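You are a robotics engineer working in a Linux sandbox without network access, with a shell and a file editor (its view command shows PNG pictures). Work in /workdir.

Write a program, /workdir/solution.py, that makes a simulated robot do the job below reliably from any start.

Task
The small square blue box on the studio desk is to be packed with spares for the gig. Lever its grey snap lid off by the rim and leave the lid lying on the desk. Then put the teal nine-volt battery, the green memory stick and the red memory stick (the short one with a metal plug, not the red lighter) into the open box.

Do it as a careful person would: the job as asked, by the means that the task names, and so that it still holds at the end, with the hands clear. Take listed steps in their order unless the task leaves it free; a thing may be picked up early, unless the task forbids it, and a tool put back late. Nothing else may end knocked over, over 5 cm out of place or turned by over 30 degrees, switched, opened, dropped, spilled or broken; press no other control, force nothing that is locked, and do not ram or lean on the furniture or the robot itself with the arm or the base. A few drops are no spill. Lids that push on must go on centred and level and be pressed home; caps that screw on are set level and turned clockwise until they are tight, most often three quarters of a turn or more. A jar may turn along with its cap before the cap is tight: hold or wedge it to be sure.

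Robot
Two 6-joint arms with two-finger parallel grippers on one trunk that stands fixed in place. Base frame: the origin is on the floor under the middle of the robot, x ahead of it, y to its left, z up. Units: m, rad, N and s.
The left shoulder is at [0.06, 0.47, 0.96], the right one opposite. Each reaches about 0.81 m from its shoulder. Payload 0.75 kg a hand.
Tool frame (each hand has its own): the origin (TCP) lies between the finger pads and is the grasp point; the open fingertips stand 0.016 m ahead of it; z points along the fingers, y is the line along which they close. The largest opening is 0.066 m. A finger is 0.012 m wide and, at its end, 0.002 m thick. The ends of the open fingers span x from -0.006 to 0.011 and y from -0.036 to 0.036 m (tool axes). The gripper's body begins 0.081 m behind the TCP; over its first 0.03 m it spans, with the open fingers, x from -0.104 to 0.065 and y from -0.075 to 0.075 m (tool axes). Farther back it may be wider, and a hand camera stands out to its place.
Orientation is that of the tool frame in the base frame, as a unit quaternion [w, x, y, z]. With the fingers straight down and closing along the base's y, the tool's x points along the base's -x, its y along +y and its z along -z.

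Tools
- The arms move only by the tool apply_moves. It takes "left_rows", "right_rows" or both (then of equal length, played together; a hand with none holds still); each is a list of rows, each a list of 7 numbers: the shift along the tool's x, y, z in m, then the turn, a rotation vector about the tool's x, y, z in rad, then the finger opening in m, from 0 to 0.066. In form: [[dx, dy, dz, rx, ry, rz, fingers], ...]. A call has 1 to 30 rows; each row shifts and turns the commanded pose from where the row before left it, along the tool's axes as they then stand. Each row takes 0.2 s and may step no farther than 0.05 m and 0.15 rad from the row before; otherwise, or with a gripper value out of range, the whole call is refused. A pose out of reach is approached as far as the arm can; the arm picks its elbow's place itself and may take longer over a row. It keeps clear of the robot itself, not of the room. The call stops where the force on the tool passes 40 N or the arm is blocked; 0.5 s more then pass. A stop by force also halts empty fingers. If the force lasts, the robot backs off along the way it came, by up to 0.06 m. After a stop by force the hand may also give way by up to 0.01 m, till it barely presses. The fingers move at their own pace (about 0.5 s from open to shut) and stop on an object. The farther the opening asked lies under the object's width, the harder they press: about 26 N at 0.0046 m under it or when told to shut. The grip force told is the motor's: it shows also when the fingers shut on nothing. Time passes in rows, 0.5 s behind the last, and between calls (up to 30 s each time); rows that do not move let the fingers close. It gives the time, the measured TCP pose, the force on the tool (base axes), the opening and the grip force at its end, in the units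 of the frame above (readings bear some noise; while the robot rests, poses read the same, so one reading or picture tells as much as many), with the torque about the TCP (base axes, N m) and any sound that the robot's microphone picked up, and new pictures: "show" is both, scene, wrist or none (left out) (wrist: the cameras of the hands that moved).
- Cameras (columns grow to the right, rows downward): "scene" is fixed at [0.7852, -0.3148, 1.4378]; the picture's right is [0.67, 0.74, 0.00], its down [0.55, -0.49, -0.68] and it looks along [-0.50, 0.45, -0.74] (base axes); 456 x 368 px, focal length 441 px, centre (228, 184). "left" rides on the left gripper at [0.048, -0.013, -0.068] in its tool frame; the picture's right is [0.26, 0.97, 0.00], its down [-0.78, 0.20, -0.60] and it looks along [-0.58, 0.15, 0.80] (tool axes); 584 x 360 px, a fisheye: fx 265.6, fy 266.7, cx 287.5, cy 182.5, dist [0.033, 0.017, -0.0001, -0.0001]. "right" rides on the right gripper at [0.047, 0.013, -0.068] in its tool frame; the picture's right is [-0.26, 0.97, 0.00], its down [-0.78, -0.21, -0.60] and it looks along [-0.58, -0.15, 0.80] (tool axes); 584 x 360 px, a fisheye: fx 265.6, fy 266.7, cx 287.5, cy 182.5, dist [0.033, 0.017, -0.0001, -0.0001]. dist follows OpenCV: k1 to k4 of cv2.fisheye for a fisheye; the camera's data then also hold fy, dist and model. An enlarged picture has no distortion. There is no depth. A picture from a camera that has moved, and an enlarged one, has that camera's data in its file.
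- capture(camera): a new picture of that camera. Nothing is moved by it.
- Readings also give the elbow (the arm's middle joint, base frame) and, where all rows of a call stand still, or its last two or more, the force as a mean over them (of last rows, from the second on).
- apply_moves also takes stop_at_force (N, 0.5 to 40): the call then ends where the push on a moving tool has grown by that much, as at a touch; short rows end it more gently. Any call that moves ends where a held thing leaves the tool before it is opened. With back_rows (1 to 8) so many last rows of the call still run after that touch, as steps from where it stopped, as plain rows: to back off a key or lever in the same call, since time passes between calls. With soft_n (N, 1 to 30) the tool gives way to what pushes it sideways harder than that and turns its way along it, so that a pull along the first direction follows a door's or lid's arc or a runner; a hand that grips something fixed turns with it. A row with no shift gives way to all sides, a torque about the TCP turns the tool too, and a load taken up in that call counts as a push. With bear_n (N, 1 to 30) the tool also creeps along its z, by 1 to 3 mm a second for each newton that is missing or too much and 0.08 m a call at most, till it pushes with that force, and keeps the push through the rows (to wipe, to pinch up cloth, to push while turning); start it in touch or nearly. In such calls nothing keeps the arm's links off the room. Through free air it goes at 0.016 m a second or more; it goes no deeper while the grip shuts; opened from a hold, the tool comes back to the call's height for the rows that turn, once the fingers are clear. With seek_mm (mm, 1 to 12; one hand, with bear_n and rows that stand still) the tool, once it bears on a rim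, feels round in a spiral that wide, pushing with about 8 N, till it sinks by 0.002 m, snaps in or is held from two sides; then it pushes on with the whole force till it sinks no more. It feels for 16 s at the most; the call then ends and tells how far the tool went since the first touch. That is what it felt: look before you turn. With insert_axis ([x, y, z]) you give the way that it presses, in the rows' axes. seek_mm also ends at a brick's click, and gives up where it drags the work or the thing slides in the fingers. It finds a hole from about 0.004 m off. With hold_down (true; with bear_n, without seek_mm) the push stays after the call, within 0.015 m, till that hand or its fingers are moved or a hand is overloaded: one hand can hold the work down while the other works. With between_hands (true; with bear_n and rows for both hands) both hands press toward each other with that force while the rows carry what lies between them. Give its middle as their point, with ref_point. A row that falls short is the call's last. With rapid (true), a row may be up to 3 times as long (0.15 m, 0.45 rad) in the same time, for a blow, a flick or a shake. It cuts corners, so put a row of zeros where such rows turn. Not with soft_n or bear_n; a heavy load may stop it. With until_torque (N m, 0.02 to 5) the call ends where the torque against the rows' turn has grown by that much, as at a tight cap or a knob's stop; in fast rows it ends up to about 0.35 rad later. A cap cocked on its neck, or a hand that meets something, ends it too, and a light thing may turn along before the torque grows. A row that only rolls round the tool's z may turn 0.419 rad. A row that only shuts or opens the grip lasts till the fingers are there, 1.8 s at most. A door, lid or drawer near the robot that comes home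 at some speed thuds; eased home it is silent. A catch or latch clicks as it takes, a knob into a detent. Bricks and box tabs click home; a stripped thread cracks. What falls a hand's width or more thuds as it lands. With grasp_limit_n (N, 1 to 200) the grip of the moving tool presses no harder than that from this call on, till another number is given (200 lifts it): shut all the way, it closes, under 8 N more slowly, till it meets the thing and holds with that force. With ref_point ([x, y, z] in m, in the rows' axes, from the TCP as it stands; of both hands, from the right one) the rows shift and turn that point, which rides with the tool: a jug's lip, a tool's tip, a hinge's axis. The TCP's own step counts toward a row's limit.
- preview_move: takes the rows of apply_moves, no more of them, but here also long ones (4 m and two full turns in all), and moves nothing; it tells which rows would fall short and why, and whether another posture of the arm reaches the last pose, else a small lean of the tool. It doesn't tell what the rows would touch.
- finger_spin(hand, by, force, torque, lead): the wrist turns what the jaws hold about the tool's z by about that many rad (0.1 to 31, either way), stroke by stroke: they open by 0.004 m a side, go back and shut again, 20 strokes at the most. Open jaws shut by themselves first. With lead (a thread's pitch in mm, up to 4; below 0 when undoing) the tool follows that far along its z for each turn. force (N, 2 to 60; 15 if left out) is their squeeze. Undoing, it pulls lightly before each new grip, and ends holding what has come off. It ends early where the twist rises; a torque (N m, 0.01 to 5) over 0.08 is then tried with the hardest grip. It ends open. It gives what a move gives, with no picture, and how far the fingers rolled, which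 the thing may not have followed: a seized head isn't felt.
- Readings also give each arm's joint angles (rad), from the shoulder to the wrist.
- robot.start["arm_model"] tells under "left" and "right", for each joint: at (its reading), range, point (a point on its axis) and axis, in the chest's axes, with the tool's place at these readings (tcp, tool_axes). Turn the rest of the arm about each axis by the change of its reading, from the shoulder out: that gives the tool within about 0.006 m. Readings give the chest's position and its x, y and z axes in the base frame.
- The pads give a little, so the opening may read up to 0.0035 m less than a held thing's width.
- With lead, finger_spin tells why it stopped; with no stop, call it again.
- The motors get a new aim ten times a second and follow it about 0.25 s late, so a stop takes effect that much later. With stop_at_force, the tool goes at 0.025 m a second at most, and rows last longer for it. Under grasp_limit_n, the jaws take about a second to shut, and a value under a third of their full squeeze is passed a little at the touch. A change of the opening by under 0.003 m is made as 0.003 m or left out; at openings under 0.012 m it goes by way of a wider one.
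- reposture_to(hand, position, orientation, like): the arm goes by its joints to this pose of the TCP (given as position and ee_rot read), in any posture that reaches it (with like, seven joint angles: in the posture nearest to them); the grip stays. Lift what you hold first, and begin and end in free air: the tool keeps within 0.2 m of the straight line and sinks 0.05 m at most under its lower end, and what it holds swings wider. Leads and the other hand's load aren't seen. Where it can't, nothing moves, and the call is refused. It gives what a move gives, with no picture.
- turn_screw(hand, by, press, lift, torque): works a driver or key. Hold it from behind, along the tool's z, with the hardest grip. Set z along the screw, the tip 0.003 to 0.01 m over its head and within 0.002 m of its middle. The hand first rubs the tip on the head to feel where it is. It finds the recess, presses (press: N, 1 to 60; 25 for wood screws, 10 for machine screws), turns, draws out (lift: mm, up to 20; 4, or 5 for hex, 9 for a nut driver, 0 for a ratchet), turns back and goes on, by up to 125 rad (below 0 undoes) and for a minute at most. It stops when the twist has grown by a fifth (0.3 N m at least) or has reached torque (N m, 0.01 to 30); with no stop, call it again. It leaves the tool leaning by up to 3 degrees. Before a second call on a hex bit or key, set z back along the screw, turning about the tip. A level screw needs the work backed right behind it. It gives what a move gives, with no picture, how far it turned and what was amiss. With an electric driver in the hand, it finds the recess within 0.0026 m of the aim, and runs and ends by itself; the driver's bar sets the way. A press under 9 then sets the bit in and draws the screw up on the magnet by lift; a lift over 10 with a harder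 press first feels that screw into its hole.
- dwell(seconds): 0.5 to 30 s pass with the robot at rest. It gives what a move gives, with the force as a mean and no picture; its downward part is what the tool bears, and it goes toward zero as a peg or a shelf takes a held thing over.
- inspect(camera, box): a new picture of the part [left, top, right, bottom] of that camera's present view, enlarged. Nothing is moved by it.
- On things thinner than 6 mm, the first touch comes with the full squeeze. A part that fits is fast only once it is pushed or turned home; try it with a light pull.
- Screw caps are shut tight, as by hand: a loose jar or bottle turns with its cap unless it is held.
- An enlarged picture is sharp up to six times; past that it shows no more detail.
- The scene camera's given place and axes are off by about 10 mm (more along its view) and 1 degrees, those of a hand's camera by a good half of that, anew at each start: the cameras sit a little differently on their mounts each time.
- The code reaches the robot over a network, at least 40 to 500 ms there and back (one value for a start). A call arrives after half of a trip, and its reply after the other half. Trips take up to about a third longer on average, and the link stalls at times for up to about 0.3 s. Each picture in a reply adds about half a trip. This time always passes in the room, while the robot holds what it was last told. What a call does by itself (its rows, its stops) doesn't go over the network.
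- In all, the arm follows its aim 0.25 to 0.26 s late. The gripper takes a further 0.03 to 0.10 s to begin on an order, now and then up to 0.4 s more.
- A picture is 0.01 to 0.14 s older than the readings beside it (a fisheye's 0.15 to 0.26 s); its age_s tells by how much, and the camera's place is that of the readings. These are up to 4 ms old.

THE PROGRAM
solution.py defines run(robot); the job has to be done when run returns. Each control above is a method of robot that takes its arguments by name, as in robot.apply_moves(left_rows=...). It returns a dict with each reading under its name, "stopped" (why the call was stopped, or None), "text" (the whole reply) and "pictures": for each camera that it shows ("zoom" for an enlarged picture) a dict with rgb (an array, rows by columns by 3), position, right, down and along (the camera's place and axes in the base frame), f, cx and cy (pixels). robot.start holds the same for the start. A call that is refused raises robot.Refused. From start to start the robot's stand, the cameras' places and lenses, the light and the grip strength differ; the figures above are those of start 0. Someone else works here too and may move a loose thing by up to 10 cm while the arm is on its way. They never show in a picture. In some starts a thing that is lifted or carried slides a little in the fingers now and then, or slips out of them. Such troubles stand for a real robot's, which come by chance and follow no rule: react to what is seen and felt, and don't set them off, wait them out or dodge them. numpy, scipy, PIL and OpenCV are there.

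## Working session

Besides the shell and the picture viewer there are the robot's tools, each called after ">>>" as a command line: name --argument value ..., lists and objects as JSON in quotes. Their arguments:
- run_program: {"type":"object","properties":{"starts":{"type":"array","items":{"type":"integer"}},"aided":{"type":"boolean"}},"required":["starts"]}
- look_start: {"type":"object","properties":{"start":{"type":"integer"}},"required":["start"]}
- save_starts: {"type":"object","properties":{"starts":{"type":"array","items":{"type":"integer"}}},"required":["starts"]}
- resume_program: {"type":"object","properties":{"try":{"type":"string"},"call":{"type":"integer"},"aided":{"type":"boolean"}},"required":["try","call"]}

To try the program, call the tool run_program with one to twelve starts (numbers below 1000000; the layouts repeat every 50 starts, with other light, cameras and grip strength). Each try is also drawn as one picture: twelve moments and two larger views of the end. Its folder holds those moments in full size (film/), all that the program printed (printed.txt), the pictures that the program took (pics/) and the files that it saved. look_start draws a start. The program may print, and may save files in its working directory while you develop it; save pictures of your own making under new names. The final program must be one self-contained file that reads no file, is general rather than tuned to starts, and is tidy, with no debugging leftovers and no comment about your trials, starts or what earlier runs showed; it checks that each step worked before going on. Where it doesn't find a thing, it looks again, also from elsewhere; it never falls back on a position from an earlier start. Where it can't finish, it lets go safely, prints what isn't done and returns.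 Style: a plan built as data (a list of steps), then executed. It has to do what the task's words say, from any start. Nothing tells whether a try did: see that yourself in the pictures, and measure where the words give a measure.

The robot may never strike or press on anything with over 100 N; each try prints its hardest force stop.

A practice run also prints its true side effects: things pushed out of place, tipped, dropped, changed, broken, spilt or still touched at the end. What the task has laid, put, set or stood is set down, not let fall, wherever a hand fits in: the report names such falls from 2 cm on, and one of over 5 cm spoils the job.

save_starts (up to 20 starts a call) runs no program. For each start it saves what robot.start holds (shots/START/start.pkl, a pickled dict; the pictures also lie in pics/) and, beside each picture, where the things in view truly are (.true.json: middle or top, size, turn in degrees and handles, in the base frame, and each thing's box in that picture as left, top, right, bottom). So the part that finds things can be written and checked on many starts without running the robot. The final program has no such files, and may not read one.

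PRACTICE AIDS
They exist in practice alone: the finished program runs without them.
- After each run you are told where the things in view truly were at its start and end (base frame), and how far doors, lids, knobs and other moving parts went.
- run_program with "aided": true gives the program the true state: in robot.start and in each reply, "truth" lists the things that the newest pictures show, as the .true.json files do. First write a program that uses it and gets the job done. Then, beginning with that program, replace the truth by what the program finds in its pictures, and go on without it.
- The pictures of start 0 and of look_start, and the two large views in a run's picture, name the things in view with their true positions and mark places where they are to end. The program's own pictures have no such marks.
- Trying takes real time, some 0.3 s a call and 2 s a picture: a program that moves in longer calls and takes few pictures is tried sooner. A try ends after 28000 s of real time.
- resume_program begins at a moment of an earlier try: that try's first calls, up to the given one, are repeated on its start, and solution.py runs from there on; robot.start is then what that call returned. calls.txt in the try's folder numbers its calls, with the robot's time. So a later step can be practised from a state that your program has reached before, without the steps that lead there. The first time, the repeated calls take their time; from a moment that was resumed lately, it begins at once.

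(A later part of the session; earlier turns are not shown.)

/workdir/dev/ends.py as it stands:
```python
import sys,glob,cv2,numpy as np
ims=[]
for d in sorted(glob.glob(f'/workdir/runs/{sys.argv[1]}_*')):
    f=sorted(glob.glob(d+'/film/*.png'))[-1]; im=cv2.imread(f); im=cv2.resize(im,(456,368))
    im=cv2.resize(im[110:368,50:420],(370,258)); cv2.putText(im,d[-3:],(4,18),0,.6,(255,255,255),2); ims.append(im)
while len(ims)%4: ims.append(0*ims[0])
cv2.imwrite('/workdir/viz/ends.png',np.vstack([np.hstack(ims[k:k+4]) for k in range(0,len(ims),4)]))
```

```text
truly, at the end (base frame, m): ear plug box middle [0.44, 0.131, 0.771], turned -85.0 degrees; nine volt battery middle [0.441, 0.131, 0.762], turned -85.0 degrees; memory stick middle [0.443, 0.128, 0.783], turned -126.0 degrees; memory stick middle [0.443, 0.132, 0.775], turned -125.0 degrees; ear plug box lid middle [0.438, 0.248, 0.761], turned -96.0 degrees; first g key middle [0.46, -0.498, 0.855], turned to -0.0 degrees (shut 0.0, open 4.0); first g sharp key middle [0.484, -0.509, 0.865], turned to -0.0 degrees (shut 0.0, open 6.0); laptop lid middle [0.476, -0.141, 0.78], turned to -0.0 degrees (shut 0.0, open 103.0); red keyboard octave down button middle [0.575, -0.421, 0.88], slid to -0.0 (shut 0.0, open 0.002); first a sharp key middle [0.484, -0.531, 0.865], turned to -0.0 degrees (shut 0.0, open 6.0); first b key middle [0.465, -0.544, 0.856], turned to -0.0 degrees (shut 0.0, open 4.0); bass fader middle [0.414, -0.552, 0.815], slid to -0.0 (shut 0.0, open 0.08); red keyboard arp button middle [0.575, -0.451, 0.88], slid to -0.0 (shut 0.0, open 0.002); laptop middle [0.483, -0.141, 0.761], turned -86.0 degrees; second c key middle [0.465, -0.564, 0.856], turned to -0.0 degrees (shut 0.0, open 4.0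); red keyboard hold button middle [0.576, -0.481, 0.88], slid to -0.0 (shut 0.0, open 0.002)
truly, parts that move: laptop lid turns from 0 (shut) to 103 (open) degrees: -0 at the start, -0 to -0 on the way, -0 at the end; kick fader slides from 0 (shut) to 80 (open) mm: -0 at the start, -0 to -0 on the way, -0 at the end; first f key turns from 0 (shut) to 4 (open) degrees: -0 at the start, -0 to -0 on the way, -0 at the end; snare fader slides from 0 (shut) to 80 (open) mm: -0 at the start, -0 to -0 on the way, -0 at the end; first g key turns from 0 (shut) to 4 (open) degrees: -0 at the start, -0 to -0 on the way, -0 at the end; first f sharp key turns from 0 (shut) to 6 (open) degrees: -0 at the start, -0 to -0 on the way, -0 at the end; hats fader slides from 0 (shut) to 80 (open) mm: -0 at the start, -0 to -0 on the way, -0 at the end; first a key turns from 0 (shut) to 4 (open) degrees: -0 at the start, -0 to -0 on the way, -0 at the end
put the battery into the box: the battery is not where it was
put the red memory stick into the box: the red memory stick is not where it was
put the red memory stick into the box: stopped in row 1 (left hand): the force on the tool passed its limit at 40 N (the readings are from after the stop); the commanded pose is now the measured one
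Done.

start 416: the program ran to its end; ended at 207 s after 104 calls; force stops 1, the hardest at 40 N; side effects: none; picture: runs/090_start416/film.png
truly, at the start (base frame, m): ear plug box middle [0.44, 0.03, 0.771], turned -90.0 degrees; nine volt battery middle [0.48, -0.19, 0.792], turned -90.0 degrees; memory stick middle [0.426, -0.13, 0.787], turned -90.0 degrees; memory stick middle [0.516, -0.12, 0.787], turned -90.0 degrees; ear plug box lid middle [0.44, 0.03, 0.803], turned -90.0 degrees; white adapter lead middle [0.515, -0.023, 0.759]; laptop lid middle [0.476, -0.241, 0.78], turned to -0.0 degrees (shut 0.0, open 103.0); video adapter middle [0.57, 0.065, 0.755], turned 76.0 degrees; usb plug middle [0.516, -0.03, 0.754], turned 80.0 degrees; laptop middle [0.483, -0.241, 0.761], turned -86.0 degrees; loose usb cable middle [0.609, 0.082, 0.755]; jack plug middle [0.572, -0.044, 0.754], turned 13.0 degrees; usb plug middle [0.627, 0.216, 0.754], turned -62.0 degrees
truly, at the end (base frame, m): ear plug box middle [0.438, 0.025, 0.771], turned -84.0 degrees; nine volt battery middle [0.436, 0.031, 0.762], turned -74.0 degrees; memory stick middle [0.438, 0.026, 0.783], turned -33.0 degrees; memory stick middle [0.435, 0.028, 0.775], turned -33.0 degrees; laptop lid middle [0.476, -0.241, 0.78], turned to -0.0 degrees (shut 0.0, open 103.0); laptop middle [0.483, -0.241, 0.761], turned -86.0 degrees; ear plug box lid middle [0.401, 0.115, 0.761], turned 55.0 degrees; kick fader middle [0.414, -0.548, 0.815], slid to -0.0 (shut 0.0, open 0.08); first f key middle [0.464, -0.574, 0.856], turned to -0.0 degrees (shut 0.0, open 4.0); snare fader middle [0.414, -0.583, 0.815], slid to -0.0 (shut 0.0, open 0.08); first g key middle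 [0.46, -0.598, 0.855], turned to -0.0 degrees (shut 0.0, open 4.0); hats fader middle [0.414, -0.617, 0.815], slid to -0.0 (shut 0.0, open 0.08); first a key middle [0.46, -0.62, 0.855], turned to -0.0 degrees (shut 0.0, open 4.0); first b key middle [0.465, -0.644, 0.856], turned to -0.0 degrees (shut 0.0, open 4.0); bass fader middle [0.414, -0.652, 0.815], slid to -0.0 (shut 0.0, open 0.08); white adapter lead middle [0.515, -0.023, 0.759]
truly, parts that move: laptop lid turns from 0 (shut) to 103 (open) degrees: -0 at the start, -0 to -0 on the way, -0 at the end; kick fader slides from 0 (shut) to 80 (open) mm: -0 at the start, -0 to -0 on the way, -0 at the end; first f key turns from 0 (shut) to 4 (open) degrees: -0 at the start, -0 to -0 on the way, -0 at the end; snare fader slides from 0 (shut) to 80 (open) mm: -0 at the start, -0 to -0 on the way, -0 at the end; first f sharp key turns from 0 (shut) to 6 (open) degrees: -0 at the start, -0 to -0 on the way, -0 at the end; first g key turns from 0 (shut) to 4 (open) degrees: -0 at the start, -0 to -0 on the way, -0 at the end; hats fader slides from 0 (shut) to 80 (open) mm: -0 at the start, -0 to -0 on the way, -0 at the end; first g sharp key turns from 0 (shut) to 6 (open) degrees: -0 at the start, -0 to -0 on the way, -0 at the end
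lever the lid off: stopped in row 10 (left hand): the force on the tool passed its limit at 40 N (the readings are from after the stop); the commanded pose is now the measured one
Done.

start 417: the program ran to its end; ended at 304 s after 169 calls; force stops 0; side effects: none; picture: runs/090_start417/film.png
truly, at the start (base frame, m): ear plug box middle [0.44, 0.08, 0.771], turned -90.0 degrees; nine volt battery middle [0.48, -0.14, 0.792], turned -90.0 degrees; memory stick middle [0.426, -0.08, 0.787], turned -90.0 degrees; memory stick middle [0.516, -0.07, 0.787], turned -90.0 degrees; ear plug box lid middle [0.44, 0.08, 0.803], turned -90.0 degrees; white adapter lead middle [0.515, 0.027, 0.759]; usb plug middle [0.516, 0.02, 0.754], turned 80.0 degrees; video adapter middle [0.57, 0.115, 0.755], turned 76.0 degrees; laptop lid middle [0.476, -0.191, 0.78], turned to -0.0 degrees (shut 0.0, open 103.0); laptop middle [0.483, -0.191, 0.761], turned -86.0 degrees; jack plug middle [0.572, 0.006, 0.754], turned 13.0 degrees; loose usb cable middle [0.61, 0.131, 0.755]; usb plug middle [0.627, 0.265, 0.754], turned -62.0 degrees; usb plug middle [0.624, -0.019, 0.754], turned 38.0 degrees
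truly, at the end (base frame, m): ear plug box middle [0.441, 0.082, 0.771], turned -88.0 degrees; nine volt battery middle [0.442, 0.082, 0.762], turned -88.0 degrees; memory stick middle [0.441, 0.082, 0.783], turned -128.0 degrees; memory stick middle [0.442, 0.082, 0.775], turned -127.0 degrees; ear plug box lid middle [0.448, 0.203, 0.761], turned -89.0 degrees; kick fader middle [0.414, -0.498, 0.815], slid to -0.0 (shut 0.0, open 0.08); laptop lid middle [0.476, -0.191, 0.78], turned to -0.0 degrees (shut 0.0, open 103.0); first f key middle [0.464, -0.524, 0.856], turned to -0.0 degrees (shut 0.0, open 4.0); laptop middle [0.483, -0.191, 0.761], turned -86.0 degrees; snare fader middle [0.414, -0.533, 0.815], slid to -0.0 (shut 0.0, open 0.08); first f sharp key middle [0.484, -0.536, 0.865], turned to -0.0 degrees (shut 0.0, open 6.0); hats fader middle [0.414, -0.567, 0.815], slid to -0.0 (shut 0.0, open 0.08); first g sharp key middle [0.484, -0.559, 0.865], turned to -0.0 degrees (shut 0.0, open 6.0); bass fader middle [0.414, -0.602, 0.815], slid to -0.0 (shut 0.0, open 0.08); keys fader middle [0.414, -0.636, 0.815], slid to -0.0 (shut 0.0, open 0.08); red keyboard octave up button middle [0.576, -0.561, 0.88], slid to -0.0 (shut 0.0, open 0.002)
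truly, parts that move: laptop lid turns from 0 (shut) to 103 (open) degrees: -0 at the start, -0 to -0 on the way, -0 at the end; kick fader slides from 0 (shut) to 80 (open) mm: -0 at the start, -0 to -0 on the way, -0 at the end; snare fader slides from 0 (shut) to 80 (open) mm: -0 at the start, -0 to -0 on the way, -0 at the end; hats fader slides from 0 (shut) to 80 (open) mm: -0 at the start, -0 to -0 on the way, -0 at the end; bass fader slides from 0 (shut) to 80 (open) mm: -0 at the start, -0 to -0 on the way, -0 at the end; keys fader slides from 0 (shut) to 80 (open) mm: -0 at the start, -0 to -0 on the way, -0 at the end; first f sharp key turns from 0 (shut) to 6 (open) degrees: -0 at the start, -0 to -0 on the way, -0 at the end; first f key turns from 0 (shut) to 4 (open) degrees: -0 at the start, -0 to -0 on the way, -0 at the end
put the battery into the box: the battery has moved
Done.

start 418: the program ran to its end; ended at 343 s after 161 calls; force stops 0; side effects: none; picture: runs/090_start418/film.png
truly, at the start (base frame, m): ear plug box middle [0.49, 0.08, 0.771], turned -90.0 degrees; nine volt battery middle [0.53, -0.14, 0.792], turned -90.0 degrees; memory stick middle [0.476, -0.08, 0.787], turned -90.0 degrees; memory stick middle [0.566, -0.07, 0.787], turned -90.0 degrees; ear plug box lid middle [0.49, 0.08, 0.803], turned -90.0 degrees; laptop lid middle [0.526, -0.191, 0.78], turned to -0.0 degrees (shut 0.0, open 103.0); laptop middle [0.533, -0.191, 0.761], turned -86.0 degrees; white adapter lead middle [0.565, 0.027, 0.759]; usb plug middle [0.566, 0.02, 0.754], turned 80.0 degrees
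truly, at the end (base frame, m): ear plug box middle [0.489, 0.084, 0.771], turned -96.0 degrees; nine volt battery middle [0.488, 0.085, 0.762], turned -96.0 degrees; memory stick middle [0.492, 0.083, 0.783], turned -136.0 degrees; memory stick middle [0.486, 0.085, 0.775], turned -137.0 degrees; ear plug box lid middle [0.496, 0.199, 0.761], turned -109.0 degrees; laptop lid middle [0.526, -0.191, 0.78], turned to -0.0 degrees (shut 0.0, open 103.0); first f key middle [0.514, -0.524, 0.856], turned to -0.0 degrees (shut 0.0, open 4.0); laptop middle [0.533, -0.191, 0.761], turned -86.0 degrees; first f sharp key middle [0.534, -0.536, 0.865], turned to -0.0 degrees (shut 0.0, open 6.0); first g sharp key middle [0.534, -0.559, 0.865], turned to -0.0 degrees (shut 0.0, open 6.0); red keyboard octave down button middle [0.625, -0.471, 0.88], slid to -0.0 (shut 0.0, open 0.002); first a sharp key middle [0.534, -0.581, 0.865], turned to -0.0 degrees (shut 0.0, open 6.0); video adapter middle [0.62, 0.115, 0.755], turned 76.0 degrees; white adapter lead middle [0.565, 0.027, 0.759]; usb plug middle [0.677, 0.265, 0.754], turned -62.0 degrees; usb plug middle [0.566, 0.02, 0.754], turned 80.0 degrees
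truly, parts that move: laptop lid turns from 0 (shut) to 103 (open) degrees: -0 at the start, -0 to -0 on the way, -0 at the end; kick fader slides from 0 (shut) to 80 (open) mm: -0 at the start, -0 to -0 on the way, -0 at the end; guitar fader slides from 0 (shut) to 80 (open) mm: -0 at the start, -0 to -0 on the way, -0 at the end; red keyboard octave down button slides from 0 (shut) to 2 (open) mm: -0 at the start, -0 to -0 on the way, -0 at the end; first f key turns from 0 (shut) to 4 (open) degrees: -0 at the start, -0 to -0 on the way, -0 at the end; first g key turns from 0 (shut) to 4 (open) degrees: -0 at the start, -0 to -0 on the way, -0 at the end; first f sharp key turns from 0 (shut) to 6 (open) degrees: -0 at the start, -0 to -0 on the way, -0 at the end; first g sharp key turns from 0 (shut) to 6 (open) degrees: -0 at the start, -0 to -0 on the way, -0 at the end
put the battery into the box: the battery has moved
Done.

start 419: the program ran to its end; ended at 371 s after 172 calls; force stops 0; side effects: none; picture: runs/090_start419/film.png
truly, at the start (base frame, m): ear plug box middle [0.49, 0.13, 0.771], turned -90.0 degrees; nine volt battery middle [0.53, -0.09, 0.792], turned -90.0 degrees; memory stick middle [0.476, -0.03, 0.787], turned -90.0 degrees; memory stick middle [0.566, -0.02, 0.787], turned -90.0 degrees; ear plug box lid middle [0.49, 0.13, 0.803], turned -90.0 degrees; laptop lid middle [0.526, -0.141, 0.78], turned to -0.0 degrees (shut 0.0, open 103.0); laptop middle [0.533, -0.141, 0.761], turned -86.0 degrees; white adapter lead middle [0.565, 0.077, 0.759]; usb plug middle [0.566, 0.07, 0.754], turned 80.0 degrees; video adapter middle [0.62, 0.165, 0.755], turned 76.0 degrees; jack plug middle [0.622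, 0.056, 0.754], turned 13.0 degrees; loose usb cable middle [0.66, 0.181, 0.755]; kick fader middle [0.464, -0.448, 0.815], slid to -0.0 (shut 0.0, open 0.08); snare fader middle [0.464, -0.483, 0.815], slid to -0.0 (shut 0.0, open 0.08); usb plug middle [0.677, 0.315, 0.754], turned -62.0 degrees; usb plug middle [0.674, 0.031, 0.754], turned 38.0 degrees
truly, at the end (base frame, m): ear plug box middle [0.489, 0.129, 0.771], turned -94.0 degrees; nine volt battery middle [0.492, 0.129, 0.762], turned 86.0 degrees; memory stick middle [0.489, 0.13, 0.783], turned -134.0 degrees; memory stick middle [0.492, 0.127, 0.775], turned -134.0 degrees; ear plug box lid middle [0.493, 0.251, 0.761], turned -108.0 degrees; first g key middle [0.51, -0.498, 0.855], turned to -0.0 degrees (shut 0.0, open 4.0); first g sharp key middle [0.534, -0.509, 0.865], turned to -0.0 degrees (shut 0.0, open 6.0); first b key middle [0.515, -0.544, 0.856], turned to -0.0 degrees (shut 0.0, open 4.0); first a sharp key middle [0.534, -0.531, 0.865], turned to -0.0 degrees (shut 0.0, open 6.0); laptop lid middle [0.526, -0.141, 0.78], turned to -0.0 degrees (shut 0.0, open 103.0); second c key middle [0.515, -0.564, 0.856], turned to -0.0 degrees (shut 0.0, open 4.0); red keyboard octave down button middle [0.625, -0.421, 0.88], slid to -0.0 (shut 0.0, open 0.002); laptop middle [0.533, -0.141, 0.761], turned -86.0 degrees; red keyboard arp button middle [0.625, -0.451, 0.88], slid to -0.0 (shut 0.0, open 0.002); guitar fader middle [0.464, -0.621, 0.815], slid to -0.0 (shut 0.0, open 0.08); white adapter lead middle [0.565, 0.077, 0.759]
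truly, parts that move: laptop lid turns from 0 (shut) to 103 (open) degrees: -0 at the start, -0 to -0 on the way, -0 at the end; kick fader slides from 0 (shut) to 80 (open) mm: -0 at the start, -0 to -0 on the way, -0 at the end; snare fader slides from 0 (shut) to 80 (open) mm: -0 at the start, -0 to -0 on the way, -0 at the end; first g key turns from 0 (shut) to 4 (open) degrees: -0 at the start, -0 to -0 on the way, -0 at the end; hats fader slides from 0 (shut) to 80 (open) mm: -0 at the start, -0 to -0 on the way, -0 at the end; first a key turns from 0 (shut) to 4 (open) degrees: -0 at the start, -0 to -0 on the way, -0 at the end; bass fader slides from 0 (shut) to 80 (open) mm: -0 at the start, -0 to -0 on the way, -0 at the end; first b key turns from 0 (shut) to 4 (open) degrees: -0 at the start, -0 to -0 on the way, -0 at the end
put the battery into the box: the battery is not where it was
Done.

start 420: the program ran to its end; ended at 171 s after 103 calls; force stops 0; side effects: none; picture: runs/090_start420/film.png
truly, at the start (base frame, m): ear plug box middle [0.39, 0.08, 0.771], turned -90.0 degrees; nine volt battery middle [0.43, -0.14, 0.792], turned -90.0 degrees; memory stick middle [0.376, -0.08, 0.787], turned -90.0 degrees; memory stick middle [0.466, -0.07, 0.787], turned -90.0 degrees; laptop lid middle [0.426, -0.191, 0.78], turned to -0.0 degrees (shut 0.0, open 103.0); laptop middle [0.433, -0.191, 0.761], turned -86.0 degrees; ear plug box lid middle [0.39, 0.08, 0.803], turned -90.0 degrees; video adapter middle [0.52, 0.115, 0.755], turned 76.0 degrees; white adapter lead middle [0.465, 0.027, 0.759]; usb plug middle [0.466, 0.02, 0.754], turned 80.0 degrees; loose usb cable middle [0.559, 0.132, 0.755]; usb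 plug middle [0.577, 0.266, 0.754], turned -62.0 degrees; jack plug middle [0.522, 0.006, 0.754], turned 13.0 degrees; usb hub lead middle [0.628, -0.226, 0.754]; usb plug middle [0.574, -0.019, 0.754], turned 38.0 degrees; kick fader middle [0.364, -0.498, 0.815], slid to -0.0 (shut 0.0, open 0.08)
truly, at the end (base frame, m): ear plug box middle [0.393, 0.082, 0.771], turned -90.0 degrees; nine volt battery middle [0.397, 0.08, 0.762], turned -10.0 degrees; memory stick middle [0.394, 0.081, 0.783], turned -40.0 degrees; memory stick middle [0.394, 0.084, 0.775], turned -41.0 degrees; laptop lid middle [0.426, -0.191, 0.78], turned to -0.0 degrees (shut 0.0, open 103.0); kick fader middle [0.364, -0.498, 0.815], slid to -0.0 (shut 0.0, open 0.08); ear plug box lid middle [0.407, 0.197, 0.761], turned -92.0 degrees; laptop middle [0.433, -0.191, 0.761], turned -86.0 degrees; first f key middle [0.414, -0.524, 0.856], turned to -0.0 degrees (shut 0.0, open 4.0); snare fader middle [0.364, -0.533, 0.815], slid to -0.0 (shut 0.0, open 0.08); first f sharp key middle [0.434, -0.536, 0.865], turned to -0.0 degrees (shut 0.0, open 6.0); first g key middle [0.41, -0.548, 0.855], turned to -0.0 degrees (shut 0.0, open 4.0); first g sharp key middle [0.434, -0.559, 0.865], turned to -0.0 degrees (shut 0.0, open 6.0); first a key middle [0.41, -0.57, 0.855], turned to -0.0 degrees (shut 0.0, open 4.0); hats fader middle [0.364, -0.567, 0.815], slid to -0.0 (shut 0.0, open 0.08); first a sharp key middle [0.434, -0.581, 0.865], turned to -0.0 degrees (shut 0.0, open 6.0)
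truly, parts that move: laptop lid turns from 0 (shut) to 103 (open) degrees: -0 at the start, -0 to -0 on the way, -0 at the end; kick fader slides from 0 (shut) to 80 (open) mm: -0 at the start, -0 to -0 on the way, -0 at the end; first f key turns from 0 (shut) to 4 (open) degrees: -0 at the start, -0 to -0 on the way, -0 at the end; snare fader slides from 0 (shut) to 80 (open) mm: -0 at the start, -0 to -0 on the way, -0 at the end; first f sharp key turns from 0 (shut) to 6 (open) degrees: -0 at the start, -0 to -0 on the way, -0 at the end; first g key turns from 0 (shut) to 4 (open) degrees: -0 at the start, -0 to -0 on the way, -0 at the end; first g sharp key turns from 0 (shut) to 6 (open) degrees: -0 at the start, -0 to -0 on the way, -0 at the end; first a key turns from 0 (shut) to 4 (open) degrees: -0 at the start, -0 to -0 on the way, -0 at the end
Done.

start 421: the program ran to its end; ended at 328 s after 177 calls; force stops 0; side effects: none; picture: runs/090_start421/film.png
truly, at the start (base frame, m): ear plug box middle [0.44, 0.13, 0.771], turned -90.0 degrees; nine volt battery middle [0.48, -0.09, 0.792], turned -90.0 degrees; memory stick middle [0.426, -0.03, 0.787], turned -90.0 degrees; memory stick middle [0.516, -0.02, 0.787], turned -90.0 degrees; ear plug box lid middle [0.44, 0.13, 0.803], turned -90.0 degrees; laptop lid middle [0.476, -0.141, 0.78], turned to -0.0 degrees (shut 0.0, open 103.0); laptop middle [0.483, -0.141, 0.761], turned -86.0 degrees; white adapter lead middle [0.515, 0.077, 0.759]; usb plug middle [0.516, 0.07, 0.754], turned 80.0 degrees; video adapter middle [0.57, 0.165, 0.755], turned 76.0 degrees; jack plug middle [0.572, 0.056, 0.754], turned 13.0 degrees; kick fader middle [0.414, -0.448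, 0.815], slid to -0.0 (shut 0.0, open 0.08); red keyboard octave down button middle [0.575, -0.421, 0.88], slid to -0.0 (shut 0.0, open 0.002); first f key middle [0.464, -0.474, 0.856], turned to -0.0 degrees (shut 0.0, open 4.0); loose usb cable middle [0.61, 0.181, 0.755]; usb plug middle [0.624, 0.031, 0.754], turned 38.0 degrees
truly, at the end (base frame, m): ear plug box middle [0.443, 0.131, 0.771], turned -82.0 degrees; nine volt battery middle [0.443, 0.132, 0.762], turned 96.0 degrees; memory stick middle [0.443, 0.13, 0.783], turned -123.0 degrees; memory stick middle [0.443, 0.132, 0.775], turned -121.0 degrees; kick fader middle [0.414, -0.448, 0.815], slid to -0.0 (shut 0.0, open 0.08); first f key middle [0.464, -0.474, 0.856], turned to -0.0 degrees (shut 0.0, open 4.0); ear plug box lid middle [0.449, 0.247, 0.761], turned -96.0 degrees; snare fader middle [0.414, -0.483, 0.815], slid to -0.0 (shut 0.0, open 0.08); first g key middle [0.46, -0.498, 0.855], turned to -0.0 degrees (shut 0.0, open 4.0); first f sharp key middle [0.484, -0.486, 0.865], turned to -0.0 degrees (shut 0.0, open 6.0); hats fader middle [0.414, -0.517, 0.815], slid to -0.0 (shut 0.0, open 0.08); first a key middle [0.46, -0.52, 0.855], turned to -0.0 degrees (shut 0.0, open 4.0); first g sharp key middle [0.484, -0.509, 0.865], turned to -0.0 degrees (shut 0.0, open 6.0); laptop lid middle [0.476, -0.141, 0.78], turned to -0.0 degrees (shut 0.0, open 103.0); first a sharp key middle [0.484, -0.531, 0.865], turned to -0.0 degrees (shut 0.0, open 6.0); red keyboard octave down button middle [0.575, -0.421, 0.88], slid to -0.0 (shut 0.0, open 0.002)
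truly, parts that move: laptop lid turns from 0 (shut) to 103 (open) degrees: -0 at the start, -0 to -0 on the way, -0 at the end; kick fader slides from 0 (shut) to 80 (open) mm: -0 at the start, -0 to -0 on the way, -0 at the end; red keyboard octave down button slides from 0 (shut) to 2 (open) mm: -0 at the start, -0 to -0 on the way, -0 at the end; first f key turns from 0 (shut) to 4 (open) degrees: -0 at the start, -0 to -0 on the way, -0 at the end; snare fader slides from 0 (shut) to 80 (open) mm: -0 at the start, -0 to -0 on the way, -0 at the end; first f sharp key turns from 0 (shut) to 6 (open) degrees: -0 at the start, -0 to -0 on the way, -0 at the end; first g key turns from 0 (shut) to 4 (open) degrees: -0 at the start, -0 to -0 on the way, -0 at the end; hats fader slides from 0 (shut) to 80 (open) mm: -0 at the start, -0 to -0 on the way, -0 at the end
put the battery into the box: the battery is not where it was
Done.

start 422: the program ran to its end; ended at 196 s after 101 calls; force stops 0; side effects: none; picture: runs/090_start422/film.png
truly, at the start (base frame, m): ear plug box middle [0.44, 0.03, 0.771], turned -90.0 degrees; nine volt battery middle [0.48, -0.19, 0.792], turned -90.0 degrees; memory stick middle [0.426, -0.13, 0.787], turned -90.0 degrees; memory stick middle [0.516, -0.12, 0.787], turned -90.0 degrees; ear plug box lid middle [0.44, 0.03, 0.803], turned -90.0 degrees; laptop lid middle [0.476, -0.241, 0.78], turned to -0.0 degrees (shut 0.0, open 103.0); laptop middle [0.483, -0.241, 0.761], turned -86.0 degrees; video adapter middle [0.57, 0.065, 0.755], turned 76.0 degrees; white adapter lead middle [0.515, -0.023, 0.759]; usb plug middle [0.516, -0.03, 0.754], turned 80.0 degrees; loose usb cable middle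 [0.609, 0.082, 0.755]; usb plug middle [0.627, 0.216, 0.754], turned -62.0 degrees; jack plug middle [0.572, -0.044, 0.754], turned 13.0 degrees; usb plug middle [0.624, -0.069, 0.754], turned 38.0 degrees; loose audio cable middle [0.702, 0.059, 0.763]; loose usb cable middle [0.703, 0.031, 0.758]
truly, at the end (base frame, m): ear plug box middle [0.44, 0.033, 0.771], turned -88.0 degrees; nine volt battery middle [0.443, 0.032, 0.762], turned -4.0 degrees; memory stick middle [0.44, 0.033, 0.783], turned -38.0 degrees; memory stick middle [0.44, 0.035, 0.775], turned -36.0 degrees; laptop lid middle [0.476, -0.241, 0.78], turned to -0.0 degrees (shut 0.0, open 103.0); laptop middle [0.483, -0.241, 0.761], turned -86.0 degrees; ear plug box lid middle [0.45, 0.155, 0.761], turned -94.0 degrees; kick fader middle [0.414, -0.548, 0.815], slid to -0.0 (shut 0.0, open 0.08); first f key middle [0.464, -0.574, 0.856], turned to -0.0 degrees (shut 0.0, open 4.0); snare fader middle [0.414, -0.583, 0.815], slid to -0.0 (shut 0.0, open 0.08); first f sharp key middle [0.484, -0.586, 0.865], turned to -0.0 degrees (shut 0.0, open 6.0); red keyboard octave down button middle [0.575, -0.521, 0.88], slid to -0.0 (shut 0.0, open 0.002); hats fader middle [0.414, -0.617, 0.815], slid to -0.0 (shut 0.0, open 0.08); first g sharp key middle [0.484, -0.609, 0.865], turned to -0.0 degrees (shut 0.0, open 6.0); bass fader middle [0.414, -0.652, 0.815], slid to -0.0 (shut 0.0, open 0.08); usb plug middle [0.627, 0.216, 0.754], turned -62.0 degrees
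truly, parts that move: laptop lid turns from 0 (shut) to 103 (open) degrees: -0 at the start, -0 to -0 on the way, -0 at the end; kick fader slides from 0 (shut) to 80 (open) mm: -0 at the start, -0 to -0 on the way, -0 at the end; first f key turns from 0 (shut) to 4 (open) degrees: -0 at the start, -0 to -0 on the way, -0 at the end; snare fader slides from 0 (shut) to 80 (open) mm: -0 at the start, -0 to -0 on the way, -0 at the end; first f sharp key turns from 0 (shut) to 6 (open) degrees: -0 at the start, -0 to -0 on the way, -0 at the end; first g key turns from 0 (shut) to 4 (open) degrees: -0 at the start, -0 to -0 on the way, -0 at the end; hats fader slides from 0 (shut) to 80 (open) mm: -0 at the start, -0 to -0 on the way, -0 at the end; first g sharp key turns from 0 (shut) to 6 (open) degrees: -0 at the start, -0 to -0 on the way, -0 at the end
Done.

start 423: the program ran to its end; ended at 303 s after 163 calls; force stops 0; side effects: none; picture: runs/090_start423/film.png
truly, at the start (base frame, m): ear plug box middle [0.44, 0.08, 0.771], turned -90.0 degrees; nine volt battery middle [0.48, -0.14, 0.792], turned -90.0 degrees; memory stick middle [0.426, -0.08, 0.787], turned -90.0 degrees; memory stick middle [0.516, -0.07, 0.787], turned -90.0 degrees; ear plug box lid middle [0.44, 0.08, 0.803], turned -90.0 degrees; white adapter lead middle [0.515, 0.027, 0.759]; usb plug middle [0.516, 0.02, 0.754], turned 80.0 degrees; video adapter middle [0.57, 0.115, 0.755], turned 76.0 degrees; laptop lid middle [0.476, -0.191, 0.78], turned to -0.0 degrees (shut 0.0, open 103.0); loose usb cable middle [0.61, 0.131, 0.755]; laptop middle [0.483, -0.191, 0.761], turned -86.0 degrees; usb plug middle [0.627, 0.265, 0.754], turned -62.0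 degrees; usb plug middle [0.624, -0.019, 0.754], turned 38.0 degrees; loose audio cable middle [0.702, 0.108, 0.763]; loose usb cable middle [0.703, 0.081, 0.758]; lighter middle [0.699, 0.032, 0.757], turned -164.0 degrees
truly, at the end (base frame, m): ear plug box middle [0.44, 0.087, 0.771], turned -84.0 degrees; nine volt battery middle [0.441, 0.086, 0.762], turned -174.0 degrees; memory stick middle [0.442, 0.088, 0.783], turned -134.0 degrees; memory stick middle [0.442, 0.085, 0.775], turned -135.0 degrees; ear plug box lid middle [0.432, 0.199, 0.761], turned -94.0 degrees; laptop lid middle [0.476, -0.191, 0.78], turned to -0.0 degrees (shut 0.0, open 103.0); first f key middle [0.464, -0.524, 0.856], turned to -0.0 degrees (shut 0.0, open 4.0); snare fader middle [0.414, -0.533, 0.815], slid to -0.0 (shut 0.0, open 0.08); laptop middle [0.483, -0.191, 0.761], turned -86.0 degrees; first f sharp key middle [0.484, -0.536, 0.865], turned to -0.0 degrees (shut 0.0, open 6.0); hats fader middle [0.414, -0.567, 0.815], slid to -0.0 (shut 0.0, open 0.08); bass fader middle [0.414, -0.602, 0.815], slid to -0.0 (shut 0.0, open 0.08); keys fader middle [0.414, -0.636, 0.815], slid to -0.0 (shut 0.0, open 0.08); video adapter middle [0.57, 0.115, 0.755], turned 76.0 degrees; usb plug middle [0.627, 0.265, 0.754], turned -62.0 degrees; white adapter lead middle [0.515, 0.027, 0.759]
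truly, parts that move: laptop lid turns from 0 (shut) to 103 (open) degrees: -0 at the start, -0 to -0 on the way, -0 at the end; kick fader slides from 0 (shut) to 80 (open) mm: -0 at the start, -0 to -0 on the way, -0 at the end; first f key turns from 0 (shut) to 4 (open) degrees: -0 at the start, -0 to -0 on the way, -0 at the end; snare fader slides from 0 (shut) to 80 (open) mm: -0 at the start, -0 to -0 on the way, -0 at the end; first g key turns from 0 (shut) to 4 (open) degrees: -0 at the start, -0 to -0 on the way, -0 at the end; first f sharp key turns from 0 (shut) to 6 (open) degrees: -0 at the start, -0 to -0 on the way, -0 at the end; hats fader slides from 0 (shut) to 80 (open) mm: -0 at the start, -0 to -0 on the way, -0 at the end; first g sharp key turns from 0 (shut) to 6 (open) degrees: -0 at the start, -0 to -0 on the way, -0 at the end
put the green memory stick into the box: the green memory stick has moved
Done.
```

```bash
cd /workdir && python3 dev/ends.py 090; cat runs/090_start416/printed.txt; echo; cat runs/090_start416/calls.txt | head -70; ls runs/090_start416/film
```

```text
lever the lid off: stopped in row 10 (left hand): the force on the tool passed its limit at 40 N (the readings are from after the stop); the commanded pose is now the measured one
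Done.

1 1.6 s apply_moves
2 3.6 s apply_moves
3 5.6 s apply_moves
4 8.8 s apply_moves
5 11.1 s apply_moves
6 11.4 s capture
7 15.6 s apply_moves
8 19.5 s apply_moves
9 20.3 s capture
10 23.5 s apply_moves
11 26.5 s apply_moves
12 29.1 s apply_moves
13 31.5 s apply_moves
14 33.7 s apply_moves
15 35.0 s apply_moves
16 36.2 s apply_moves
17 37.5 s apply_moves
18 38.8 s apply_moves
19 40.0 s apply_moves
20 41.2 s apply_moves
21 42.5 s apply_moves
22 43.7 s apply_moves
23 45.0 s apply_moves
24 46.2 s apply_moves
25 47.5 s apply_moves
26 49.0 s apply_moves
27 50.7 s apply_moves
28 52.3 s apply_moves
29 54.0 s apply_moves
30 56.6 s apply_moves
31 57.9 s apply_moves
32 59.9 s apply_moves
33 62.8 s apply_moves
34 64.5 s apply_moves
35 66.1 s apply_moves
36 67.8 s apply_moves
37 70.5 s apply_moves
38 73.3 s apply_moves
39 75.5 s capture
40 77.1 s apply_moves
41 80.6 s apply_moves
42 81.0 s capture
43 84.4 s apply_moves
44 88.0 s apply_moves
45 90.5 s apply_moves
46 94.2 s apply_moves
47 96.3 s apply_moves
48 98.1 s apply_moves
49 100.5 s apply_moves
50 102.6 s apply_moves
51 104.4 s apply_moves
52 106.0 s apply_moves
53 106.4 s capture
54 108.4 s apply_moves
55 110.2 s apply_moves
56 113.3 s apply_moves
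57 115.8 s apply_moves
58 118.5 s apply_moves
59 119.8 s apply_moves
60 122.0 s apply_moves
61 124.3 s apply_moves
62 125.9 s apply_moves
63 127.7 s apply_moves
64 129.1 s apply_moves
65 131.6 s apply_moves
66 134.4 s apply_moves
67 136.8 s apply_moves
68 139.4 s apply_moves
69 141.6 s apply_moves
70 143.3 s apply_moves
00_0s.png
01_11s.png
02_26s.png
03_44s.png
04_63s.png
05_81s.png
06_88s.png
07_106s.png
08_128s.png
09_154s.png
10_183s.png
11_207s.png
```

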